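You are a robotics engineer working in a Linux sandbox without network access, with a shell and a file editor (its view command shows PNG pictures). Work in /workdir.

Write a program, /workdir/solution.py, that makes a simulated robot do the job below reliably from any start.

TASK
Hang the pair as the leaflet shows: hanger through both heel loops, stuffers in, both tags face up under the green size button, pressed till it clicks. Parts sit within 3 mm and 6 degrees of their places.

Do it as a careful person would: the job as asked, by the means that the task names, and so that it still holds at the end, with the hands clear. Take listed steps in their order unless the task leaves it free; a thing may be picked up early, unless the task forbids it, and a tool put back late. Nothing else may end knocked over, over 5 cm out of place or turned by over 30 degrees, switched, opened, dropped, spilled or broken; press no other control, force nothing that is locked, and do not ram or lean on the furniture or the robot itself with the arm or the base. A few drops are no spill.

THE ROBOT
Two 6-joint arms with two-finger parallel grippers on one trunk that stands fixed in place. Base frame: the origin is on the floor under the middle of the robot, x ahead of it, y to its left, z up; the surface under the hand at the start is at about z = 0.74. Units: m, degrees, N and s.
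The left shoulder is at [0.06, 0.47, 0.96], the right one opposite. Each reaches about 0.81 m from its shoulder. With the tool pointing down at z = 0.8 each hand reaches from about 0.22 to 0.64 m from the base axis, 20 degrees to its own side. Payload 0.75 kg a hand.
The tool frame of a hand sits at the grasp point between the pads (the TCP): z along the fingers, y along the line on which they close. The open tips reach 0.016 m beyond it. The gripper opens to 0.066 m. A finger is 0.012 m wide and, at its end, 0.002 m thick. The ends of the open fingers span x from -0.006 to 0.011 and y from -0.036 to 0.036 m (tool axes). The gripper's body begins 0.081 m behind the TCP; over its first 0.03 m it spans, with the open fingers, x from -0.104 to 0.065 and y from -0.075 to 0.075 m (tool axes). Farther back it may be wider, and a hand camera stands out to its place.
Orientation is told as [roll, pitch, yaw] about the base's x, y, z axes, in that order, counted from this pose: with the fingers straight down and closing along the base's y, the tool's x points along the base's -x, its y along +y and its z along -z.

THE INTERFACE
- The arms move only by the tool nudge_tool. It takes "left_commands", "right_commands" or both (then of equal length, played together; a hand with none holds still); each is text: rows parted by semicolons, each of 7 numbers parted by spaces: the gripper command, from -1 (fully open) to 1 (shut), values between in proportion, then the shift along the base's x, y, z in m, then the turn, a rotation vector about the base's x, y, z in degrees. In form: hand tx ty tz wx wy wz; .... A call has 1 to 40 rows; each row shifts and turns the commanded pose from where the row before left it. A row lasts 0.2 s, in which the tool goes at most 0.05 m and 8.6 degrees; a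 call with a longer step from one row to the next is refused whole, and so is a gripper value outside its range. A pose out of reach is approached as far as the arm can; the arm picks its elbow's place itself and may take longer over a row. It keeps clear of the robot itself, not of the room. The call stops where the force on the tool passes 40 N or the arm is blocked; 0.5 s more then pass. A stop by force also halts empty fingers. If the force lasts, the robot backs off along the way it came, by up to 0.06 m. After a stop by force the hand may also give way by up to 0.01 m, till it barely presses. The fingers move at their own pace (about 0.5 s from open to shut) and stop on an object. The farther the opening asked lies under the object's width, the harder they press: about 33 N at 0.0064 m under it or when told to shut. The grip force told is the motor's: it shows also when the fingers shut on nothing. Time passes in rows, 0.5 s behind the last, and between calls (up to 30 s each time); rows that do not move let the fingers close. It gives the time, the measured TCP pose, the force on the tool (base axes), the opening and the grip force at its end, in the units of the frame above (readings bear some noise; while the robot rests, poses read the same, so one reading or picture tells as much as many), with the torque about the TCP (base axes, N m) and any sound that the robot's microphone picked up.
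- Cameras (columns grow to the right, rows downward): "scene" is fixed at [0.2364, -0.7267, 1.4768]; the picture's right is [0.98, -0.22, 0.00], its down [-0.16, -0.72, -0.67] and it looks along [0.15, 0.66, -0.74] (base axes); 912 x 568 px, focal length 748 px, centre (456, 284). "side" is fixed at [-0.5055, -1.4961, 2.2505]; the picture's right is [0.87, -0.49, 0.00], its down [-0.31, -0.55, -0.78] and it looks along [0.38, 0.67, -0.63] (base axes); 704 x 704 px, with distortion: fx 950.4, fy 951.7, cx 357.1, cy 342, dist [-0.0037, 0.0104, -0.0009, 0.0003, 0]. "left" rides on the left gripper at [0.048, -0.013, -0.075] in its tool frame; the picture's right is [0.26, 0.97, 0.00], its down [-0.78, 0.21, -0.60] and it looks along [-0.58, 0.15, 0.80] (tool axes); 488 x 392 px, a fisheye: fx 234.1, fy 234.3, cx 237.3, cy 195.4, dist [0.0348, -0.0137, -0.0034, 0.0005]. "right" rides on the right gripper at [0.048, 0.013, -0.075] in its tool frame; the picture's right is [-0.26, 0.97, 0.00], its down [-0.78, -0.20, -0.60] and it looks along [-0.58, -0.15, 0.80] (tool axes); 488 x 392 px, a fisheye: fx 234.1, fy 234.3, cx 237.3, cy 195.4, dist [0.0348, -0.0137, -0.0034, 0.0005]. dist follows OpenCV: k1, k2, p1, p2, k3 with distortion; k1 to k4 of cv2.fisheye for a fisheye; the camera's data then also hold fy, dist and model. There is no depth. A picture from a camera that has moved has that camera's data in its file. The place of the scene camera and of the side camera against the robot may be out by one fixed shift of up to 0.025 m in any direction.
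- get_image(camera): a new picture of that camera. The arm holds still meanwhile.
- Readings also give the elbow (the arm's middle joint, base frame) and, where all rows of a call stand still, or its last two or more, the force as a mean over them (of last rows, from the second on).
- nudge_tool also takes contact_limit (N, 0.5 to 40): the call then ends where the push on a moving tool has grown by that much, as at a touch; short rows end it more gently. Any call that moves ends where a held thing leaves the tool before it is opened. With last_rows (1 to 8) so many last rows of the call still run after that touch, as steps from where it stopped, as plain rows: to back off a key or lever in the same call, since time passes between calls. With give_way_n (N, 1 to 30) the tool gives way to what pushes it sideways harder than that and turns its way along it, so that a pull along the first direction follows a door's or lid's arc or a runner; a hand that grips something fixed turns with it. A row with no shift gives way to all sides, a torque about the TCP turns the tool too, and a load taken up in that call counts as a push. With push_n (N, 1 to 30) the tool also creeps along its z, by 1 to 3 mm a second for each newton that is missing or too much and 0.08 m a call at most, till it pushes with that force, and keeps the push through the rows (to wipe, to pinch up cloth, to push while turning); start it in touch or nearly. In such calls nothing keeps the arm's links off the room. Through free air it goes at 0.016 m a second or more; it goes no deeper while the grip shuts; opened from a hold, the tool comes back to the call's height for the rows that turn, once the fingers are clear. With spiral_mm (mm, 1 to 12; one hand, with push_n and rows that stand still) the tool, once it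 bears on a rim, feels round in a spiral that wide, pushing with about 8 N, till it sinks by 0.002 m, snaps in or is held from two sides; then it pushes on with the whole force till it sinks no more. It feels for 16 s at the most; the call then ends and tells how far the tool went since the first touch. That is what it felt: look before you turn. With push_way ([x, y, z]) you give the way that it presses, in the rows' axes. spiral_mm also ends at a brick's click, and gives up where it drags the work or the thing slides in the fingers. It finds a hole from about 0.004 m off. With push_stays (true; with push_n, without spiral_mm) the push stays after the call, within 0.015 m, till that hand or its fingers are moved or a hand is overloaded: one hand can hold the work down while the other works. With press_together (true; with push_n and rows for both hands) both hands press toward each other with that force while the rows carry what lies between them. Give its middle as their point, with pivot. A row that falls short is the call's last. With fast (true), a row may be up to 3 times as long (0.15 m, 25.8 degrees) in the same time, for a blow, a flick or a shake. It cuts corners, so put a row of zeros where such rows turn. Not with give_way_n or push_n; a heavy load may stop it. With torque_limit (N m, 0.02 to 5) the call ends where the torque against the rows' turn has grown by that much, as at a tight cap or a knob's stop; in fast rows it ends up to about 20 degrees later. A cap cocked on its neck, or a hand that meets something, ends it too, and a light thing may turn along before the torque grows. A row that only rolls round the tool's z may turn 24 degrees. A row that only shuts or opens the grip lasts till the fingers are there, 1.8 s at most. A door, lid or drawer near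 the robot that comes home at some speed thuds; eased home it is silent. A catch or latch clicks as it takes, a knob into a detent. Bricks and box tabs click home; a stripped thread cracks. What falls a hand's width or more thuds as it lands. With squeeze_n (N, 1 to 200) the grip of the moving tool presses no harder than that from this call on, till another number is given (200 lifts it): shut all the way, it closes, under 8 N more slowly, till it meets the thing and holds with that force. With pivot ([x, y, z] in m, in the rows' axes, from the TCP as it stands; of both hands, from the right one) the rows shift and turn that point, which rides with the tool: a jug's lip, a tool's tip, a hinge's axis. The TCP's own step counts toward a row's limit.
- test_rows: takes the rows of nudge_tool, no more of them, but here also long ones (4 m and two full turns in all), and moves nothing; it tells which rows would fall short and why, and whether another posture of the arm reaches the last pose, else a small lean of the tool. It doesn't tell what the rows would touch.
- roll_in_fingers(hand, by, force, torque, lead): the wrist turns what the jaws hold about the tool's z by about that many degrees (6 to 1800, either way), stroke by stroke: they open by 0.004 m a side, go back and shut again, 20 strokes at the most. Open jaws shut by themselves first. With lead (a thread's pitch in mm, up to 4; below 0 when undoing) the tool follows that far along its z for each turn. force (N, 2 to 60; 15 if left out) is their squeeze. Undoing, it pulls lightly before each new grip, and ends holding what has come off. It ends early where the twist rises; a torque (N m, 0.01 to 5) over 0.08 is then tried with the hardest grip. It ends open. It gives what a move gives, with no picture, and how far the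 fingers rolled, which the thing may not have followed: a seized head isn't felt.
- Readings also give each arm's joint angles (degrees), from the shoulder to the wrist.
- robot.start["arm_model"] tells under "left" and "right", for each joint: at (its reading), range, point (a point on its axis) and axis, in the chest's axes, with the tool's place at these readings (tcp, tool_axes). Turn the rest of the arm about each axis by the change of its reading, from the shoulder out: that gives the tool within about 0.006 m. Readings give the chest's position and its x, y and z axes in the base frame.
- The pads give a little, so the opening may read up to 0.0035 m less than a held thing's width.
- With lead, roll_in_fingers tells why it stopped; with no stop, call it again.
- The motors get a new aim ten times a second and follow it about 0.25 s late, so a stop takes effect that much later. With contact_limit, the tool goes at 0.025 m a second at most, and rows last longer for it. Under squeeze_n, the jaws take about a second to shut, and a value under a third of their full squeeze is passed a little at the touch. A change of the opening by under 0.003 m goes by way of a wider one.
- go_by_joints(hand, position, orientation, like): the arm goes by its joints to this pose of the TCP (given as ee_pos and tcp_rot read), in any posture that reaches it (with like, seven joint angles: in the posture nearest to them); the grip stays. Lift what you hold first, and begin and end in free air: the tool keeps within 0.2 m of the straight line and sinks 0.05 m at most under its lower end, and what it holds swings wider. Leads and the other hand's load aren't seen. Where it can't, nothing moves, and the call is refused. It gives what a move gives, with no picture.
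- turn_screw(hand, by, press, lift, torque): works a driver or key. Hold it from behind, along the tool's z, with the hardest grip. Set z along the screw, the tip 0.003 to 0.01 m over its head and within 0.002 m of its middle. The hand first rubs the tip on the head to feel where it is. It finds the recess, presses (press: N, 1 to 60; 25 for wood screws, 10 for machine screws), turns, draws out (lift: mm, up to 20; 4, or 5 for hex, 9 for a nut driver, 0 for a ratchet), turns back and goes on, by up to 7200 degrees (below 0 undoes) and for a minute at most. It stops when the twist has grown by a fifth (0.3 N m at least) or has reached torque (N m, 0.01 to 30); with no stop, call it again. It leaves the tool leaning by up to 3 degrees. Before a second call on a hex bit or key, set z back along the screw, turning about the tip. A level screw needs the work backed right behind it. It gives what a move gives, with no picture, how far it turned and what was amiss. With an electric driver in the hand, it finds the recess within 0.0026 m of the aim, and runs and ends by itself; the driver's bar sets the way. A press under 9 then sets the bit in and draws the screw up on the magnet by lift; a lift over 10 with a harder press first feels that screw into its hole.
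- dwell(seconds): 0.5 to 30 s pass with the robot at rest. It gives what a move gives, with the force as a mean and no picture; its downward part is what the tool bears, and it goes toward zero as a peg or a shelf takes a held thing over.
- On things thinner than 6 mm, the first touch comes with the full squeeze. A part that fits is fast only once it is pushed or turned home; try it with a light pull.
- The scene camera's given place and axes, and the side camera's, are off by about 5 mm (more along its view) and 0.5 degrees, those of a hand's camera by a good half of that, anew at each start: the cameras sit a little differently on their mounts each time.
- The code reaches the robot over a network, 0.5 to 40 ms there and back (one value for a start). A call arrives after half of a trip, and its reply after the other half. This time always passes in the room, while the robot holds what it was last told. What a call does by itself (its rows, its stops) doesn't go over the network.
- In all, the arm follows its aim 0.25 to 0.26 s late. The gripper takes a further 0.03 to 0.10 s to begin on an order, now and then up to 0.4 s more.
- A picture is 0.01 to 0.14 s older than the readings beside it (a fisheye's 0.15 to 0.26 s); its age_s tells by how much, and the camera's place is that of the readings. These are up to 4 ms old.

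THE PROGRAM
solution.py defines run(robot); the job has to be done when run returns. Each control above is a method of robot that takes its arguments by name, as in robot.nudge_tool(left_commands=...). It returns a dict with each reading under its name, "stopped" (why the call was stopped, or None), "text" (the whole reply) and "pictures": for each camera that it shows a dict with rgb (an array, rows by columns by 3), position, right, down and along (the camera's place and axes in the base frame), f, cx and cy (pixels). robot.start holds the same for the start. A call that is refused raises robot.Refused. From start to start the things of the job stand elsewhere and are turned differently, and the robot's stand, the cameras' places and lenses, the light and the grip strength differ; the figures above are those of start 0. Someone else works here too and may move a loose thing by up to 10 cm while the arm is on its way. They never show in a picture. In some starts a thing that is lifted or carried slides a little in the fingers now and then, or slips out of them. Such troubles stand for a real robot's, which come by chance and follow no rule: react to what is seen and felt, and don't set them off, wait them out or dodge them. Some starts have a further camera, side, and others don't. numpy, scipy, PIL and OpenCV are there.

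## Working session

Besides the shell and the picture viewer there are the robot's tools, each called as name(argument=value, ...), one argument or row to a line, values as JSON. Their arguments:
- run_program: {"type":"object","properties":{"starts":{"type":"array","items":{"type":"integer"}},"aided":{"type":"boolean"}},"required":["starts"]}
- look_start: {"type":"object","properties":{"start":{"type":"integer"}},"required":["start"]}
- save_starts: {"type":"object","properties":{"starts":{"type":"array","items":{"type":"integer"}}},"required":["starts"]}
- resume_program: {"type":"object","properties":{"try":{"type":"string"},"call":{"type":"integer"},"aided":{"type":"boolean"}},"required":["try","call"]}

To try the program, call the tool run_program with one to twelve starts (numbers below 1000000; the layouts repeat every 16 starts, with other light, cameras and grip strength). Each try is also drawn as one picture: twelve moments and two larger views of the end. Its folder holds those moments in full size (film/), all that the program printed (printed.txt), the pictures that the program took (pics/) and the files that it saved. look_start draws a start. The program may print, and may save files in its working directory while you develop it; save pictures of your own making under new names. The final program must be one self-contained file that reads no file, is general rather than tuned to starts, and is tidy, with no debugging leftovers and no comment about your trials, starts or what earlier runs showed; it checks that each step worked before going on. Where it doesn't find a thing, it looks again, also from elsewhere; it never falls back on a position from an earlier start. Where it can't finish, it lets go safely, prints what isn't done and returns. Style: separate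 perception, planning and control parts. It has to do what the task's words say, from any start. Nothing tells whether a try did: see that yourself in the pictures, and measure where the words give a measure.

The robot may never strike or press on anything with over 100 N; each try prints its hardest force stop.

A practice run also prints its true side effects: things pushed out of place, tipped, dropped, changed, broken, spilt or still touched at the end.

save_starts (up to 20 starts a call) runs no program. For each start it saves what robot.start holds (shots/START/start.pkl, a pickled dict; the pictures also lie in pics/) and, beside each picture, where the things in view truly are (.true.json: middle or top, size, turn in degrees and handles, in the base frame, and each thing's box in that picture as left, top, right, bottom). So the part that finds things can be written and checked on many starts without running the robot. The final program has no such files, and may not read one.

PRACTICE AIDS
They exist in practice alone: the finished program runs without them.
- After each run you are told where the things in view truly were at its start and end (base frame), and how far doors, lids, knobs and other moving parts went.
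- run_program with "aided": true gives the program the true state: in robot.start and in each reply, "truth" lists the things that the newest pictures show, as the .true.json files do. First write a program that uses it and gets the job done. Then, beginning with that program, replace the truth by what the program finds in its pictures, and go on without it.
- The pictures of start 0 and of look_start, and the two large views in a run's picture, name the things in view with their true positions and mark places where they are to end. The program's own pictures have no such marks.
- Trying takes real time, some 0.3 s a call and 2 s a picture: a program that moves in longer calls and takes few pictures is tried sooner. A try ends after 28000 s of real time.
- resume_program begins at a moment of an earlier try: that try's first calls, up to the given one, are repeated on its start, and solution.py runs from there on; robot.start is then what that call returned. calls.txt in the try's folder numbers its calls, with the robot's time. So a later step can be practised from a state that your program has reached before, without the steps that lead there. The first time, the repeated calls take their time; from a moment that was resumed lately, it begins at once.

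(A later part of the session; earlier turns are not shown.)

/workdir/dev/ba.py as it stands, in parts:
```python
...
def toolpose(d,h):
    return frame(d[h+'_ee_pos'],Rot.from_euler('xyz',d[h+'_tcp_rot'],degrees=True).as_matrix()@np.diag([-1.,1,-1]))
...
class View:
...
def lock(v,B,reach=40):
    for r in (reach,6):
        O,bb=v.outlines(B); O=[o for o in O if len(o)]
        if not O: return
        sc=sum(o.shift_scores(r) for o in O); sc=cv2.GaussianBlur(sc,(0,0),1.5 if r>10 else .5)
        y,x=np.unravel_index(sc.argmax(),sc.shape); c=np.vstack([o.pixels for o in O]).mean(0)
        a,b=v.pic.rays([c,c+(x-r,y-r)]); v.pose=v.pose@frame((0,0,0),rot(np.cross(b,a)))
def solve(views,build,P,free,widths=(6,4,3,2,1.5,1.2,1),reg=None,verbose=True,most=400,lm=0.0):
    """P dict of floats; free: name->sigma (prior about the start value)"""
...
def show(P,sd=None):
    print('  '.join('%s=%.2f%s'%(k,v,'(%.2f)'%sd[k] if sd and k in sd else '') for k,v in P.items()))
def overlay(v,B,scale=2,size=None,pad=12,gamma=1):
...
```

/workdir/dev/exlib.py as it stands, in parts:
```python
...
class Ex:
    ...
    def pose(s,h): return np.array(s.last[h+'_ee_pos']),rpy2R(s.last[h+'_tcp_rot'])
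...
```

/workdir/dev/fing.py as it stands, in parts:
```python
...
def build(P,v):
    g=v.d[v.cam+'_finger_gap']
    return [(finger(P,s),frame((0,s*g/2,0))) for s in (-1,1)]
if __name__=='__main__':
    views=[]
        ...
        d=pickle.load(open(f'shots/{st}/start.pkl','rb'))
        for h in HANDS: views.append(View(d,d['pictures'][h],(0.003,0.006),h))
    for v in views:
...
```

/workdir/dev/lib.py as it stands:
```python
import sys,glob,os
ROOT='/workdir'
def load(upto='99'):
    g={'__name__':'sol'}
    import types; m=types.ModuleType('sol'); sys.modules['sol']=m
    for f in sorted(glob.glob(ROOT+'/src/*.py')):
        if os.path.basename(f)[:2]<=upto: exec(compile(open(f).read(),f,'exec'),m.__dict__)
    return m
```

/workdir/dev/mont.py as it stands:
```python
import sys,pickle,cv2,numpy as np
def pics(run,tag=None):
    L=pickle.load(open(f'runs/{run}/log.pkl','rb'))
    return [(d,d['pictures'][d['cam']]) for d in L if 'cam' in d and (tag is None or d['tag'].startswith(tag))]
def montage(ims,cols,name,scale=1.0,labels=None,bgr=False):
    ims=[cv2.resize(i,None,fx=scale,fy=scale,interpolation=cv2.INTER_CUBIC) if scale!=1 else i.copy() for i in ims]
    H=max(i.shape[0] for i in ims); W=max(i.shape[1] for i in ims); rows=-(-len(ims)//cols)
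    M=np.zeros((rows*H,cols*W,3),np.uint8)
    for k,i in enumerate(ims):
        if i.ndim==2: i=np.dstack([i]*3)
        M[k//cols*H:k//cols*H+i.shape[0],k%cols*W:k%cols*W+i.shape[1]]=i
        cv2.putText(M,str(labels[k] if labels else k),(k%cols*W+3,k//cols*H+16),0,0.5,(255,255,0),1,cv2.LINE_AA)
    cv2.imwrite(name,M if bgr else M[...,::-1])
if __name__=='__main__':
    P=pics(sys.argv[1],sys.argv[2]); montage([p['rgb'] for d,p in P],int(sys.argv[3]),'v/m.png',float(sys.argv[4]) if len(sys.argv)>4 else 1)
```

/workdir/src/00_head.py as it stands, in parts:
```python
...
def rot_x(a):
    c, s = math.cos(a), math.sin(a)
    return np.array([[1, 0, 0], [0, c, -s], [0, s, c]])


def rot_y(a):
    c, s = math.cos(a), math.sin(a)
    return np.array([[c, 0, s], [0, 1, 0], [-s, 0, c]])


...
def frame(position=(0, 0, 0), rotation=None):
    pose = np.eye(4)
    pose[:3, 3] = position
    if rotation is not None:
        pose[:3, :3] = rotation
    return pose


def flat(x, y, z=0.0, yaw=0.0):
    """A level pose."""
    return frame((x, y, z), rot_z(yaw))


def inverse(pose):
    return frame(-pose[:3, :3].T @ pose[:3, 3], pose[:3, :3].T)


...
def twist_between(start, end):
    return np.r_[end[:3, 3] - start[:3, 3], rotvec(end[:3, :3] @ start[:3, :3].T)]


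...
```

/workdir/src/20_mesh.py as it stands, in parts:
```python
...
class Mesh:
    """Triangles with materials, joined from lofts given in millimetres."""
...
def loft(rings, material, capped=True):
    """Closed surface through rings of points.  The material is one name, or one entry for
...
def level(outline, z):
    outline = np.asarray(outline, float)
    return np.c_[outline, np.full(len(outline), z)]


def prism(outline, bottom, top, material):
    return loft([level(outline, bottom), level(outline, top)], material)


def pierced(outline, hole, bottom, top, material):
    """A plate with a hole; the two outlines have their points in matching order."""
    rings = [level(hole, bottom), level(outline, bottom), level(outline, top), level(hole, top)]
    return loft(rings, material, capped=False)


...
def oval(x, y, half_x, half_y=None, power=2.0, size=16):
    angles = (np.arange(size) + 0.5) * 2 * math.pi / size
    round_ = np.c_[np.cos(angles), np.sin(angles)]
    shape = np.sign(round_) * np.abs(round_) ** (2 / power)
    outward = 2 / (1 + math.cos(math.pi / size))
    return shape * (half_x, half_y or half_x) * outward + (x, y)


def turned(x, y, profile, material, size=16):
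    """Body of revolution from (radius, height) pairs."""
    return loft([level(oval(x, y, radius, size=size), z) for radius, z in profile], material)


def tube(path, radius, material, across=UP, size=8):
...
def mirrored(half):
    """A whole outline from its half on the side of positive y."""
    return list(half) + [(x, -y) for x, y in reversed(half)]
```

View /workdir/v/m.png

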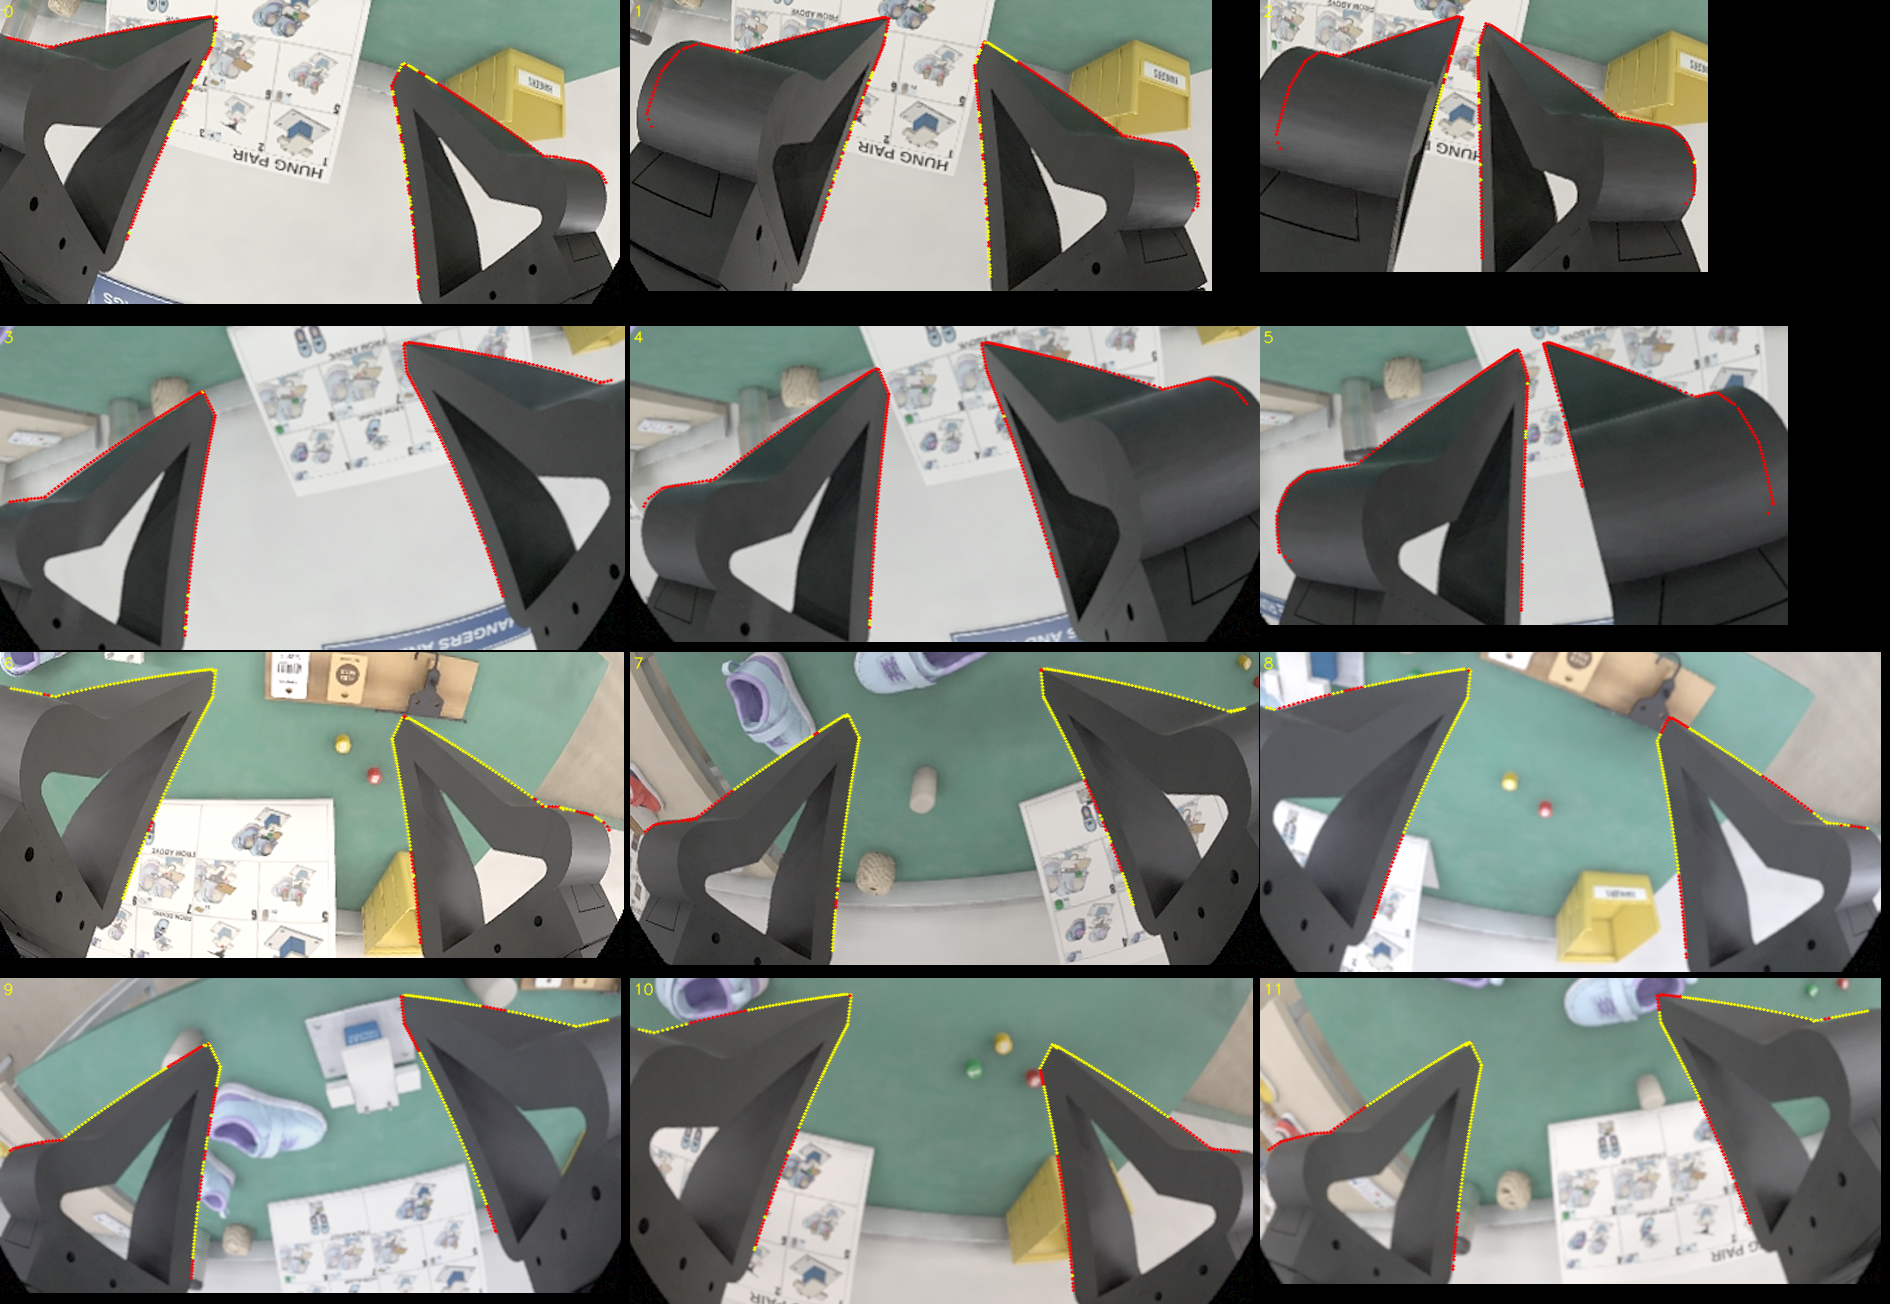

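```bash
cd /workdir && sed -i "s/^P=dict(xa.*/P=dict(xa=-1.36,xb=8.65,zt=15.5,ka=0.37,xd=19.2,zd=-37.8,bx=20.,bz=-53.,br=9.3,t0=1.5,td=24.5,s=0.1,tmax=25.,y0=0.)/" dev/fing.py && python dev/fing.py | tail -9 && cat > dev/shapes.py <<'E'
from ba import *
FINGER=[[15.3,-1.4,8.6,0.0,1.5],[-37.8,-20.7,19.2,5.4,24.5],[-45.6,-23.6,25.5,6.2,25.5],[-48.6,-24.7,28.2,6.5,25.5],[-52.5,-26.1,29.4,6.9,25.5],[-56.5,-27.5,28.9,7.3,25.5],[-60.4,-29.0,26.1,7.7,25.5]]
def finger(side,mat='black',grow=0):
    rings=[[(x0-grow,side*(y0-grow),z),(x1+grow,side*(y0-grow),z),(x1+grow,side*(y1+grow),z),(x0-grow,side*(y1+grow),z)] for z,x0,x1,y0,y1 in FINGER]
    return Mesh([loft(rings,mat),box(-24,26,side*3,side*26,-90,-53,'unknown')])
def withfingers(views):
    """fit mount once per camera, attach masks"""
    import fing
    mounts={}
    for h in set(v.cam for v in views):
        if h not in HANDS: continue
        vs=[View(v.d,v.d['pictures'][h],(0.003,0.004),h) for v in views if v.cam==h][:6]
        for v in vs:
            v.pose=inverse(toolpose(v.d,h))@v.pose; v.prior=v.pose.copy(); v.ground=frame((0,0,0.3),rot_x(math.pi)@rot_y(0.3)); v.key=h
        F=[finger(-1),finger(1)]
        solve(vs,lambda P,v:[(m,frame((0,s*v.d[h+'_finger_gap']/2,0))) for m,s in zip(F,(-1,1))],{},{},(10,8,5,3,2,1),verbose=False,most=150)
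        mounts[h]=vs[0].pose
    M=[finger(-1,'unknown',.5),finger(1,'unknown',.5)]
    for v in views:
        if v.cam in mounts:
            v.mount=mounts[v.cam]
            v.extra=[(m,inverse(v.mount)@frame((0,s*v.d[v.cam+'_finger_gap']/2,0))) for m,s in zip(M,(-1,1))]
    return views
def load(run,*tags): return withfingers([View(d,p) for t in tags for d,p in pics(run,t)])
JIG=dict(bx0=-92.,bx1=-2.,by=60.,bz=6.,cx0=-70.,cx1=-22.,cy=20.,dx0=-82.,dx1=8.,dy=24.,dz0=62.,dz1=70.,wx0=-42.,wx1=-14.,wy0=24.,wy1=53.,wz0=62.,wz1=74.,py=13.,pr=2.6,pz=78.,pt=81.,ptr=1.)
def jig(P):
    g=type('o',(),P)
    L=[box(g.bx0,g.bx1,-g.by,g.by,0,g.bz,'metal'),box(g.cx0,g.cx1,-g.cy,g.cy,g.bz,g.dz0,'blue'),box(g.dx0,g.dx1,-g.dy,g.dy,g.dz0,g.dz1,'white')]
    for s in (-1,1):
        L+=[box(g.wx0,g.wx1,s*g.wy0,s*g.wy1,g.wz0,g.wz1,'white'),turned(0,s*g.py,[(g.pr,g.dz1+.01),(g.pr,g.pz),(g.ptr,g.pt)],'steel',10)]
    return Mesh(L)
def holed(corners,x,y,r,size=12):
    c=np.array(corners,float)-(x,y); a=np.arctan2(c[:,1],c[:,0]); return corners,np.c_[np.cos(a),np.sin(a)]*r+(x,y)
HANGER=dict(t=3.,bx=18.,bz=2.,br=2.,by=60.,tipz=6.,fx=17.,w=21.,sx=-4.,nx=-14.,nw=8.,ex=-37.,px=-42.,pw=2.,hy=13.,hr=3.5,stx=-28.,sr=3.5,sz=14.,st=19.,str=1.5,kx=-57.,kr=13.,kt=1.8,kz=1.8,ke=-52.)
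def hanger(P):
    g=type('o',(),P); L=[]
    for s in (-1,1):
        o=np.array([(g.fx,0),(g.fx,g.hy),(g.fx,g.w),(8,g.w),(3,g.w),(g.sx,g.w),((2*g.sx+g.nx)/3,(2*g.w+g.nw)/3),((g.sx+2*g.nx)/3,(g.w+2*g.nw)/3),(g.nx,g.nw),(g.nx,0),(-3.5,0),(3.5,0)])
        L.append(pierced(o*(1,s),np.roll(oval(0,g.hy,g.hr,size=12),1,0)*(1,s),0,g.t,'black'))
        L.append(turned(g.bx,s*g.by,[(g.br,g.bz-g.br*.7),(g.br,g.tipz)],'black',8))
    L.append(prism(mirrored([(g.nx,g.nw),(g.ex,g.nw),(g.px,g.pw)]),0,g.t,'black'))
    L.append(tube([(g.bx,-g.by,g.bz),(g.bx,g.by,g.bz)],g.br,'black'))
    L.append(turned(g.stx,0,[(g.sr,g.t),(g.sr,g.sz),(g.str,g.st)],'black',10))
    path=[(g.px+1,0)]+[(g.kx-g.kr*math.sin(a),-g.kr+g.kr*math.cos(a)) for a in np.linspace(0,math.pi,9)]+[(g.ke,-2*g.kr)]
    L.append(tube(level(path,g.kz),g.kt,'black',size=6))
    return Mesh(L)
TAG=dict(x0=-49.,x1=9.,w=20.,cr=3.,hr=4.5,dx=-22.,dr=12.,tt=1.)
def tag(P,mat):
    g=type('o',(),P); c=g.cr
    half=[(g.x1,4),(g.x1,g.w-c),(g.x1-c,g.w),(0,g.w),(-12,g.w),(g.x0+c,g.w),(g.x0,g.w-c)]
    L=[pierced(mirrored(half),oval(0,0,g.hr,size=14),0,g.tt,mat)]
    if mat=='kraft': L.append(prism(oval(g.dx,0,g.dr,size=20),g.tt,g.tt+.05,'print'))
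    return Mesh(L)
REST=dict(rx=40.,ry=130.,rz=5.,pw=8.,px=22.,pz=22.,sx0=-40.,sx1=33.,sw=7.,tx0=25.,tw=20.)
def rest(P):
    g=type('o',(),P)
    return Mesh([box(-g.rx,g.rx,-g.ry,g.ry,0,g.rz,'wood')]+[box(-g.px,g.px,y-g.pw,y+g.pw,g.rz,g.pz,'wood') for y in (-35,-100)]+[box(g.sx0,g.sx1,65-g.sw,65+g.sw,g.rz,g.pz,'wood'),box(g.tx0,g.sx1,65-g.tw,65+g.tw,g.rz,g.pz,'wood')])
def button(P,mat):
    g=type('o',(),P)
    return Mesh([turned(0,0,[(g.r0,0),(g.r1,g.z1),(g.r2,g.z2)],mat,16)])
def pre(P,p): return {p+k:v for k,v in P.items()}
def sub(P,p): return {k[len(p):]:v for k,v in P.items() if k.startswith(p)}
E
cat > dev/fjig.py <<'E'
from shapes import *
views=load('005_start0','jig')
P=dict(JIG,X=335.,Y=-68.,A=0.)
def build(P): return [(jig(P),flat(P['X']*MM,P['Y']*MM,TABLE_Z,P['A']*DEG))]
d=pickle.load(open('shots/0/start.pkl','rb'))
sc=[View(d,d['pictures'][c],(0.01,0.01),c) for c in ('scene','side')]
for v in views: print(np.round(onp,3) if 0 else '',end='')
montage([overlay(v,build(P),size=400,pad=30) for v in views+sc[:1]],4,'v/m.png')
E
python dev/fjig.py
```

```text
[[15.0, -1.4, 8.7, -0.0, 1.4], [-38.3, -20.7, 19.2, 5.4, 24.8], [-42.9, -22.4, 23.3, 5.9, 26.3], [-46.1, -23.5, 26.2, 6.2, 26.3], [-50.2, -25.0, 27.5, 6.6, 26.3], [-54.4, -26.5, 26.9, 7.0, 26.3], [-58.6, -28.1, 24.0, 7.4, 26.3]]
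left
[ 4.781e+01 -1.228e+01 -7.487e+01  4.822e+01 -1.280e+01 -7.435e+01
 -2.000e-01  1.000e-02 -5.000e-02]
[2.04 1.57 3.57 0.67 0.8  0.28 0.16 0.17 0.15] [2.37 1.78 3.71]
right
[ 4.848e+01  1.225e+01 -7.482e+01  4.813e+01  1.277e+01 -7.564e+01
  0.000e+00 -2.000e-02  6.000e-02]
[2.05 1.52 3.04 0.52 0.4  0.2  0.12 0.16 0.15] [2.1  1.56 3.05]
```

View /workdir/v/m.png

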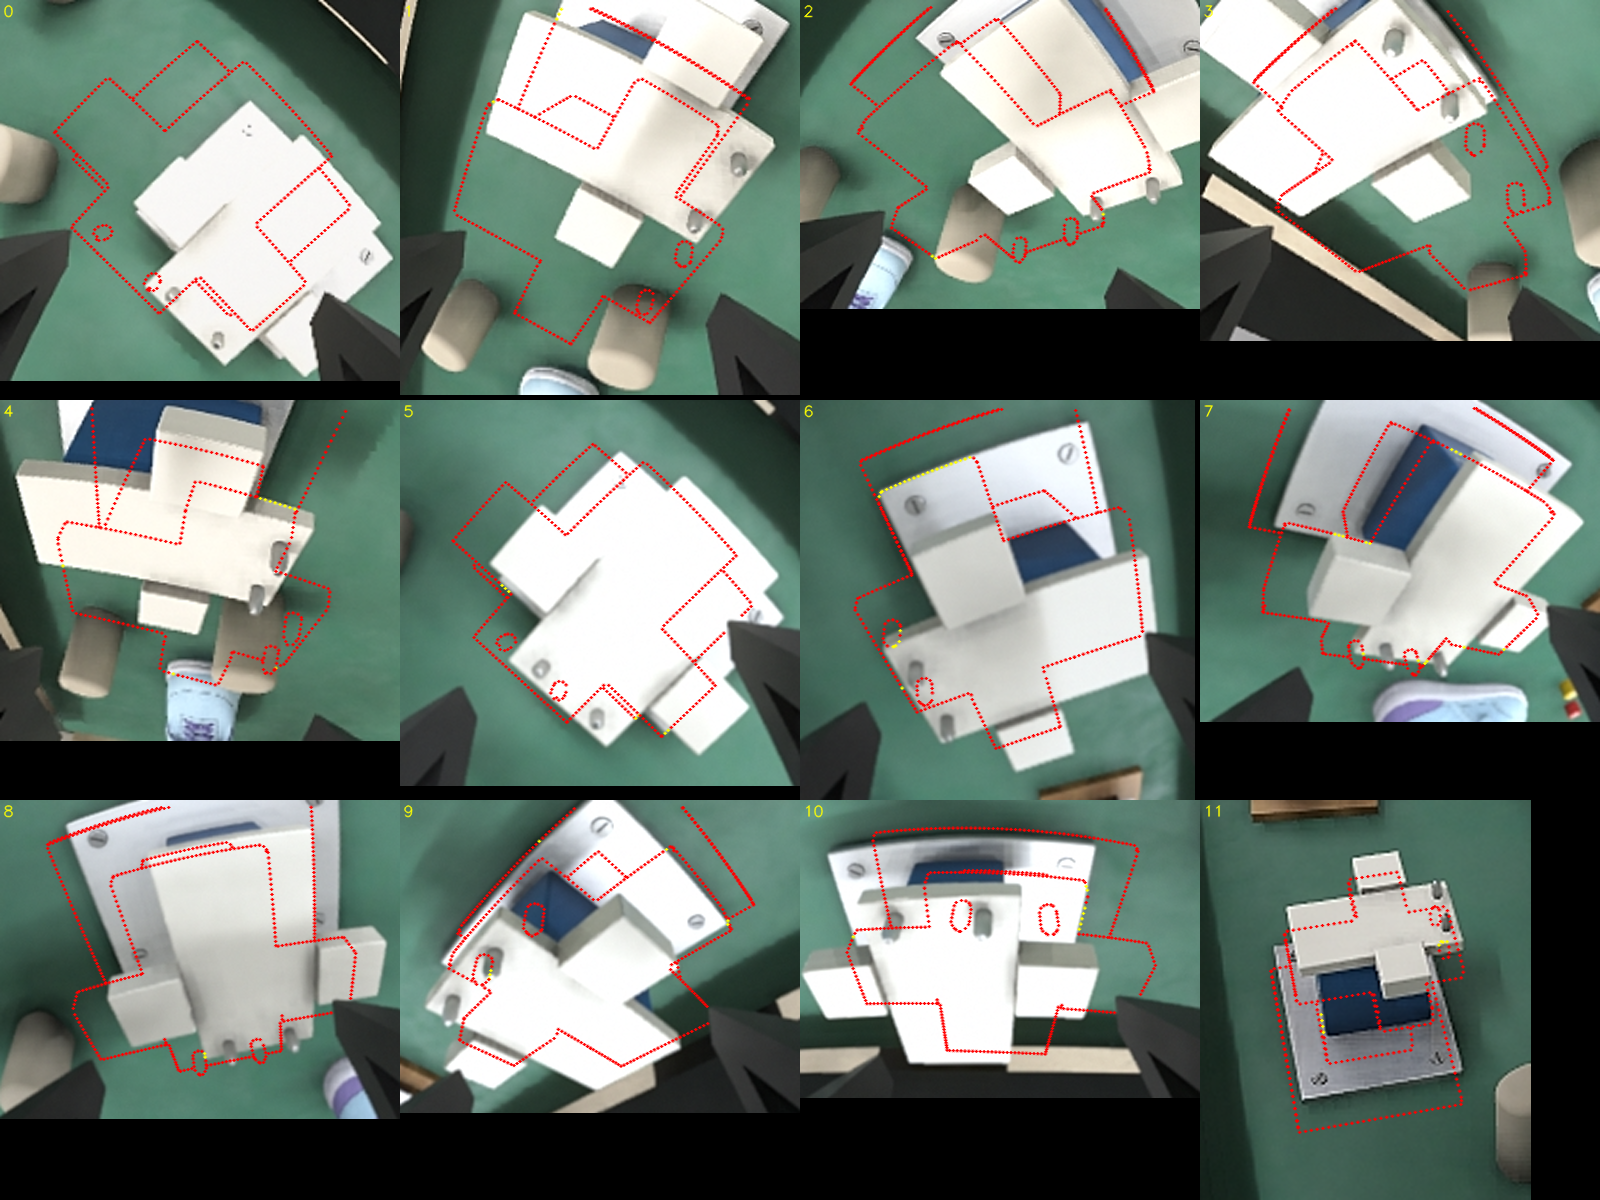

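```bash
cd /workdir && cat > dev/fjig.py <<'E'
from shapes import *
views=load('005_start0','jig')
P=dict(JIG,X=335.,Y=-50.,A=-2.)
def build(P): return [(jig(P),flat(P['X']*MM,P['Y']*MM,TABLE_Z,P['A']*DEG))]
for v in views: lock(v,build(P))
solve(views,build,P,dict(X=10,Y=10,A=5),(8,6,4))
F={k:3. for k in JIG}; F.update(X=10,Y=10,A=5,by=0.01)
sd=solve(views,build,P,F,(5,4,3,3,2,2,1.5,1.2,1,1)); show(P,sd)
for v in views: print(v.cam,np.round(twist_between(v.prior@inverse(v.mount)@frame(v.mount[:3,3]*0),v.pose@inverse(v.mount))*np.repeat([1e3,1/DEG],3),1))
montage([overlay(v,build(P),size=480) for v in views],4,'v/m.png')
E
time python dev/fjig.py
```

```text
w 8 n 3096 weight 0.54 rms 3.85
w 6 n 3122 weight 0.62 rms 1.60
w 4 n 3161 weight 0.61 rms 1.24
w 5 n 3156 weight 0.62 rms 1.31
w 4 n 3220 weight 0.62 rms 0.79
w 3 n 3253 weight 0.61 rms 0.62
w 3 n 3283 weight 0.61 rms 0.55
w 2 n 3591 weight 0.60 rms 0.52
w 2 n 3308 weight 0.60 rms 0.42
w 1.5 n 3592 weight 0.59 rms 0.43
w 1.2 n 3612 weight 0.58 rms 0.38
w 1 n 3348 weight 0.58 rms 0.31
w 1 n 3689 weight 0.55 rms 0.34
bx0=-92.29(0.20)  bx1=-2.29(0.16)  by=60.00(0.01)  bz=0.94(0.40)  cx0=-72.02(0.22)  cx1=-24.86(0.28)  cy=19.40(0.15)  dx0=-82.54(0.17)  dx1=6.78(0.09)  dy=23.99(0.07)  dz0=57.99(0.43)  dz1=65.61(0.41)  wx0=-41.36(0.11)  wx1=-15.39(0.09)  wy0=25.11(0.26)  wy1=50.33(0.11)  wz0=58.19(0.44)  wz1=70.19(0.41)  py=13.13(0.05)  pr=2.59(0.05)  pz=74.35(0.46)  pt=79.97(0.53)  ptr=-0.78(0.18)  X=335.80(2.90)  Y=-49.35(2.93)  A=0.92(0.91)
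left [ -1.3 -11.    7.2  -5.1  -1.4  -0.3]
left [ 1.2 -9.5  6.9 -4.7 -1.  -0.4]
left [ -6.2 -10.3   9.5  -3.7  -0.5  -1.5]
left [  3.1 -10.5   6.   -4.4  -1.7   0.7]
left [ 8.2 -0.1  5.  -1.5 -3.5  2.1]
right [  2.4   3.3 -11.6  -0.4  -1.8  -0.3]
right [ 2.   4.2 -9.6 -0.3 -0.9 -0.1]
right [ 3.3  5.4 -6.3  0.8 -0.8  0.3]
right [ 5.2  3.9 -7.6  0.6 -1.2  0.4]
right [-0.8  2.3 -9.7 -0.8 -0.6 -0.1]
right [-1.1  0.3 -9.5 -1.2 -1.4 -0.3]
real	0m4.957s
user	0m3.841s
sys	0m1.056s
```

View /workdir/v/m.png

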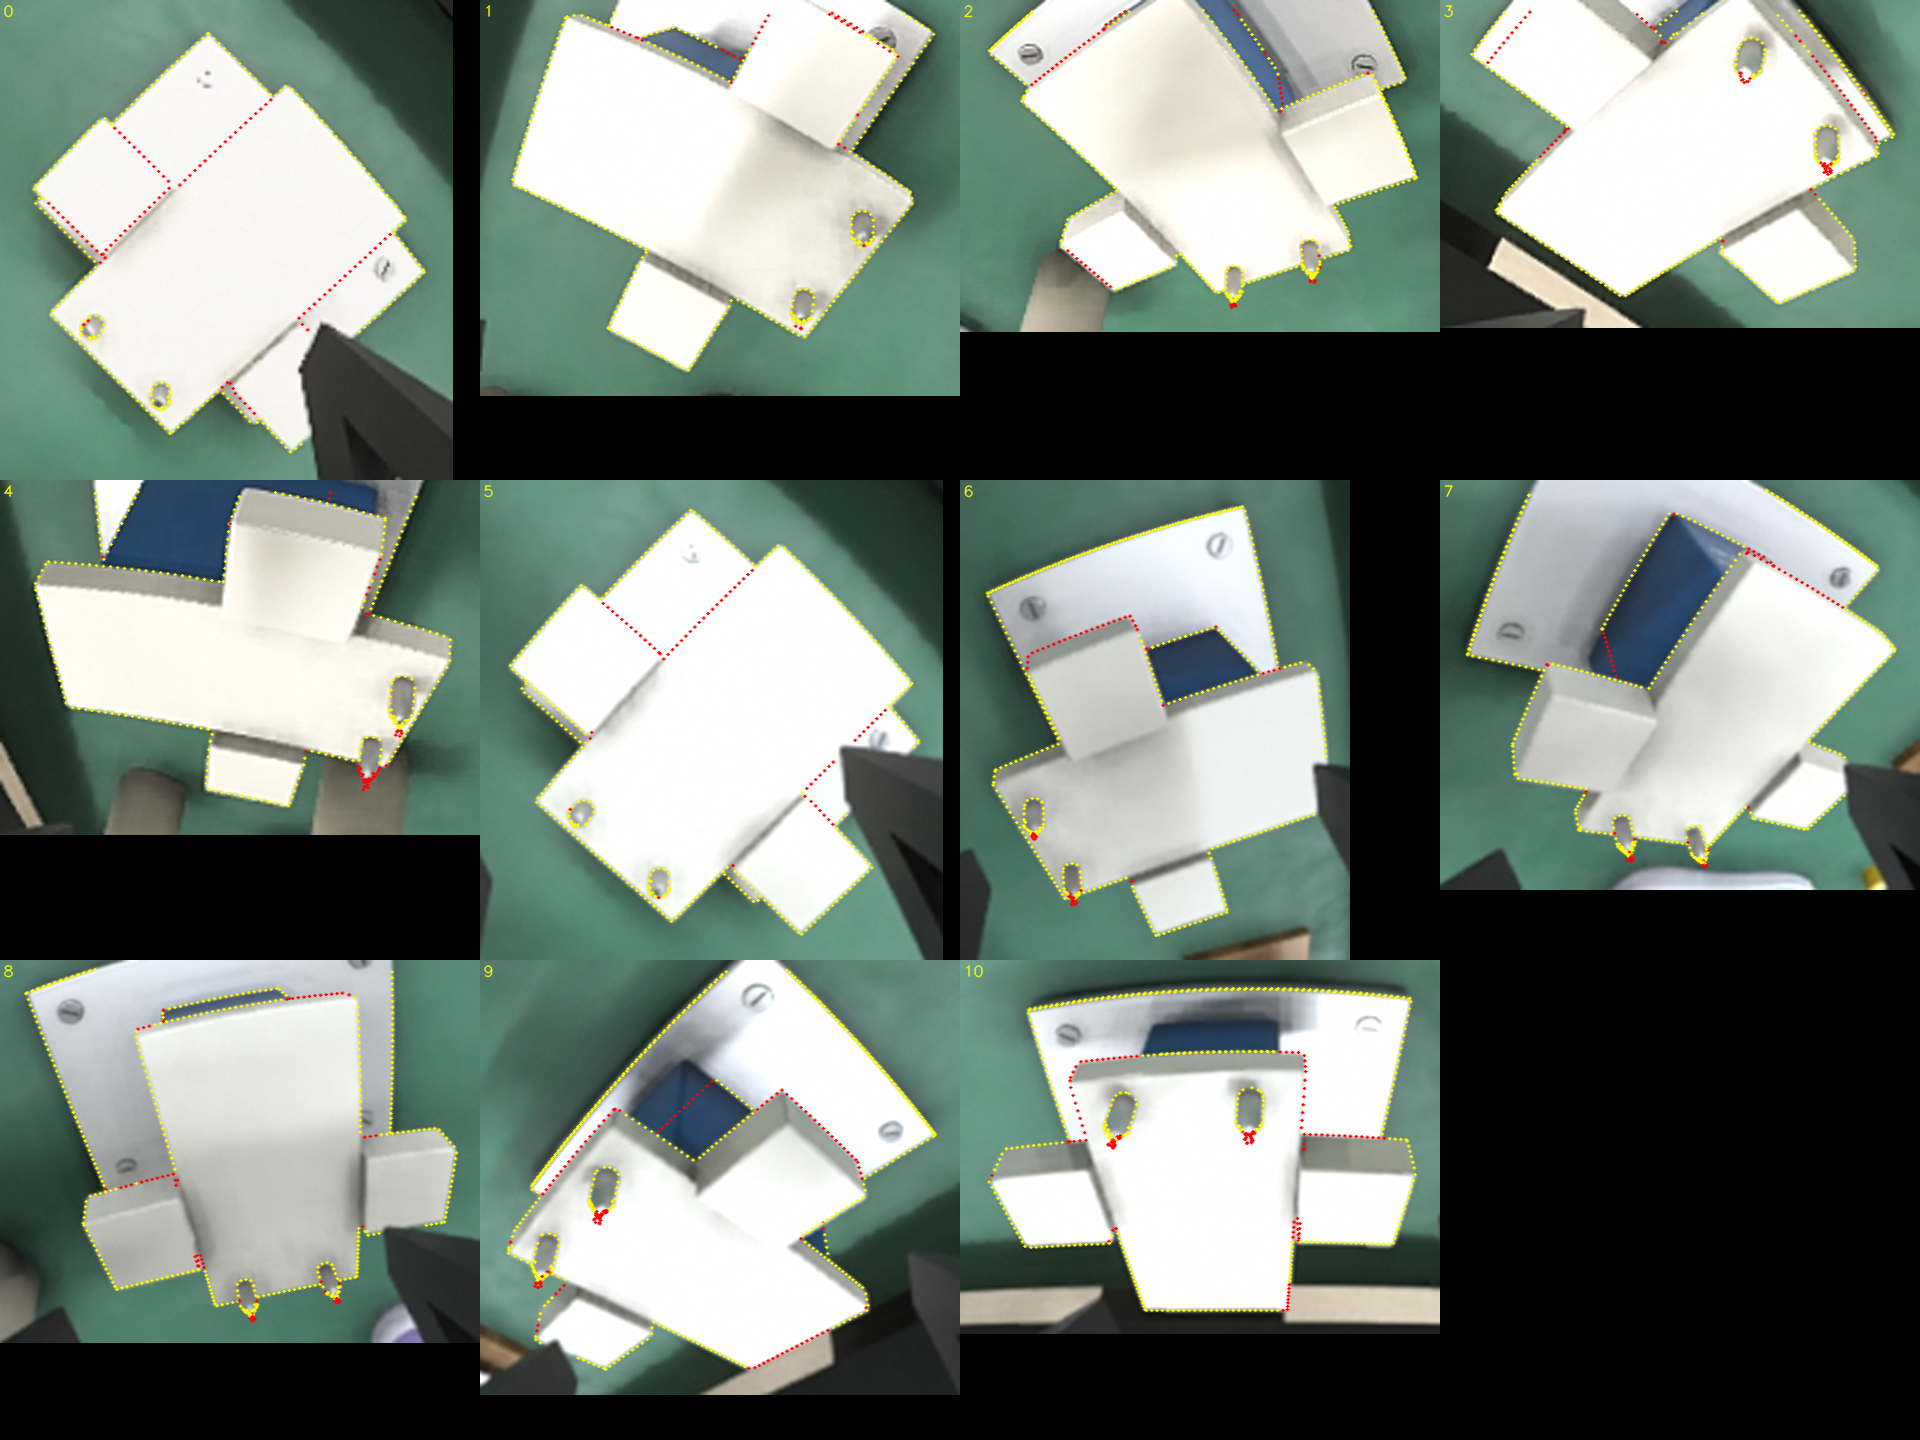

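```bash
cd /workdir && cat > dev/frest.py <<'E'
from shapes import *
views=load('005_start0','hanger','tags','button')
P={**pre(HANGER,'h_'),**pre(TAG,'t_'),**pre(REST,'r_'),**pre(dict(r0=9.5,r1=9.3,z1=14.,r2=8.,z2=16.),'b_')}
P.update(hx=17.,hy=65.,hz=22.,kx=20.,ky=-35.,cx=20.,cy=-100.,tz=22.,gx=201.,gy=334.,yx=420.,yy=220.,ex=460.,ey=280.,X=298.,Y=251.,A=-7.)
def build(P):
    R=flat(P['X']*MM,P['Y']*MM,TABLE_Z,P['A']*DEG); T=sub(P,'t_'); b=sub(P,'b_'); f=lambda x,y,z:flat(x*MM,y*MM,z*MM)
    return [(rest(sub(P,'r_')),R),(hanger(sub(P,'h_')),R@f(P['hx'],P['hy'],P['hz'])),(tag(T,'kraft'),R@f(P['kx'],P['ky'],P['tz'])),(tag(T,'white'),R@f(P['cx'],P['cy'],P['tz'])),
      (button(b,'green'),f(P['gx'],P['gy'],740)),(button(b,'yellow'),f(P['yx'],P['yy'],740)),(button(b,'red'),f(P['ex'],P['ey'],740))]
if __name__=='__main__':
  for v in views: lock(v,build(P))
  solve(views,build,P,dict(hx=3,kx=3,cx=3),(8,6,4),most=200)
  F={k:2. for k in P}; F.update(X=.3,Y=.3,A=.3,gx=.3,gy=.3,yx=.2,yy=.2,ex=.2,ey=.2,r_ry=.01,r_rx=.1,t_tt=.01,b_z2=.2,tz=.2)
  for k in 'r_pw r_px r_pz r_sx0 r_sx1 r_sw r_tx0 r_tw'.split(): del F[k]
  sd=solve(views,build,P,F,(5,4,3,3,2,2,1.5,1.2,1,1),most=250); show(P,sd)
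  pickle.dump((P,[v.pose for v in views]),open('v/rest.pkl','wb'))
  for v in views: print(v.cam,np.round(twist_between(v.prior@inverse(v.mount)@frame(v.mount[:3,3]*0),v.pose@inverse(v.mount))*np.repeat([1e3,1/DEG],3),1))
  B=build(P)
  montage([overlay(v,B[1:2],size=480) for v in views[:9]]+[overlay(v,B[2:4],size=480) for v in views[9:15]]+[overlay(v,B[5:6],size=400) for v in views[17:18]],4,'v/m.png')
E
time python dev/frest.py
```

```text
w 8 n 8977 weight 0.52 rms 3.57
w 6 n 9020 weight 0.59 rms 1.61
w 4 n 9072 weight 0.59 rms 1.10
w 5 n 9580 weight 0.60 rms 1.15
w 4 n 9430 weight 0.62 rms 0.60
w 3 n 9509 weight 0.61 rms 0.50
w 3 n 9477 weight 0.61 rms 0.48
w 2 n 9525 weight 0.60 rms 0.41
w 2 n 9486 weight 0.60 rms 0.40
w 1.5 n 9529 weight 0.59 rms 0.36
w 1.2 n 9488 weight 0.59 rms 0.33
w 1 n 9483 weight 0.58 rms 0.30
w 1 n 9474 weight 0.58 rms 0.30
h_t=3.49(0.17)  h_bx=17.99(0.15)  h_bz=1.46(0.14)  h_br=1.88(0.02)  h_by=60.10(0.12)  h_tipz=5.72(0.22)  h_fx=17.00(2.00)  h_w=22.14(0.07)  h_sx=-5.98(0.21)  h_nx=-16.04(0.22)  h_nw=8.10(0.07)  h_ex=-38.08(0.32)  h_px=-43.91(0.40)  h_pw=2.52(0.47)  h_hy=13.07(0.15)  h_hr=3.08(0.12)  h_stx=-28.18(0.22)  h_sr=3.41(0.21)  h_sz=13.91(1.04)  h_st=16.41(0.38)  h_str=2.45(0.27)  h_kx=-56.05(0.19)  h_kr=13.01(0.05)  h_kt=1.89(0.04)  h_kz=1.55(0.14)  h_ke=-50.18(0.26)  t_x0=-48.88(0.11)  t_x1=9.23(0.10)  t_w=20.06(0.03)  t_cr=2.19(0.11)  t_hr=4.33(0.06)  t_dx=-24.81(0.11)  t_dr=13.28(0.05)  t_tt=0.99(0.01)  r_rx=39.79(0.04)  r_ry=130.00(0.01)  r_rz=7.68(0.14)  r_pw=8.00  r_px=22.00  r_pz=22.00  r_sx0=-40.00  r_sx1=33.00  r_sw=7.00  r_tx0=25.00  r_tw=20.00  b_r0=9.32(0.09)  b_r1=9.29(0.11)  b_z1=15.60(0.23)  b_r2=8.52(0.79)  b_z2=16.01(0.20)  hx=17.16(0.16)  hy=65.01(0.09)  hz=22.32(0.16)  kx=19.89(0.10)  ky=-35.35(0.11)  cx=19.94(0.11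)  cy=-100.36(0.11)  tz=22.15(0.11)  gx=201.06(0.22)  gy=333.99(0.25)  yx=420.03(0.15)  yy=220.01(0.15)  ex=460.04(0.16)  ey=280.10(0.16)  X=297.85(0.16)  Y=250.85(0.17)  A=-7.38(0.08)
left [-0.9 -7.7  2.  -3.6 -2.5 -1. ]
left [ -6.9 -11.5   5.4  -3.6  -0.9  -2. ]
left [ 1.5  0.2  6.8 -0.7 -3.8 -0.5]
left [ 3.7 -2.4  3.4 -1.4 -3.8 -0.4]
left [  0.1 -10.3   0.6  -3.5  -2.4  -1.2]
left [ -6.8 -14.2   0.6  -4.2  -0.7  -1.9]
left [ 1.3  8.7 -2.   1.7 -3.8  0.4]
left [ 0.4 -9.  -3.5 -3.9 -3.  -0.5]
left [-10.7 -14.2  -4.5  -4.6   1.4  -1.9]
left [ -3.  -11.3  10.2  -3.   -2.9  -1. ]
left [ -9.4 -13.4   6.8  -3.9  -0.6  -2. ]
left [ 1.8 -6.1  6.8 -2.2 -2.9 -0.4]
left [ -0.9 -12.9   1.7  -4.1  -2.   -1. ]
left [ -0.7 -11.7  -2.3  -4.7  -2.2  -0.1]
left [ 2.   7.1 -1.3  1.6 -3.7  0.8]
left [ 6.7  6.4 11.2  0.1  1.9 -1.1]
left [ -3.9 -11.8   8.3  -2.6  -1.7  -1.7]
left [ -7.  -12.    5.7  -2.4  -0.1  -2.2]
real	0m23.443s
user	0m19.765s
sys	0m3.019s
```

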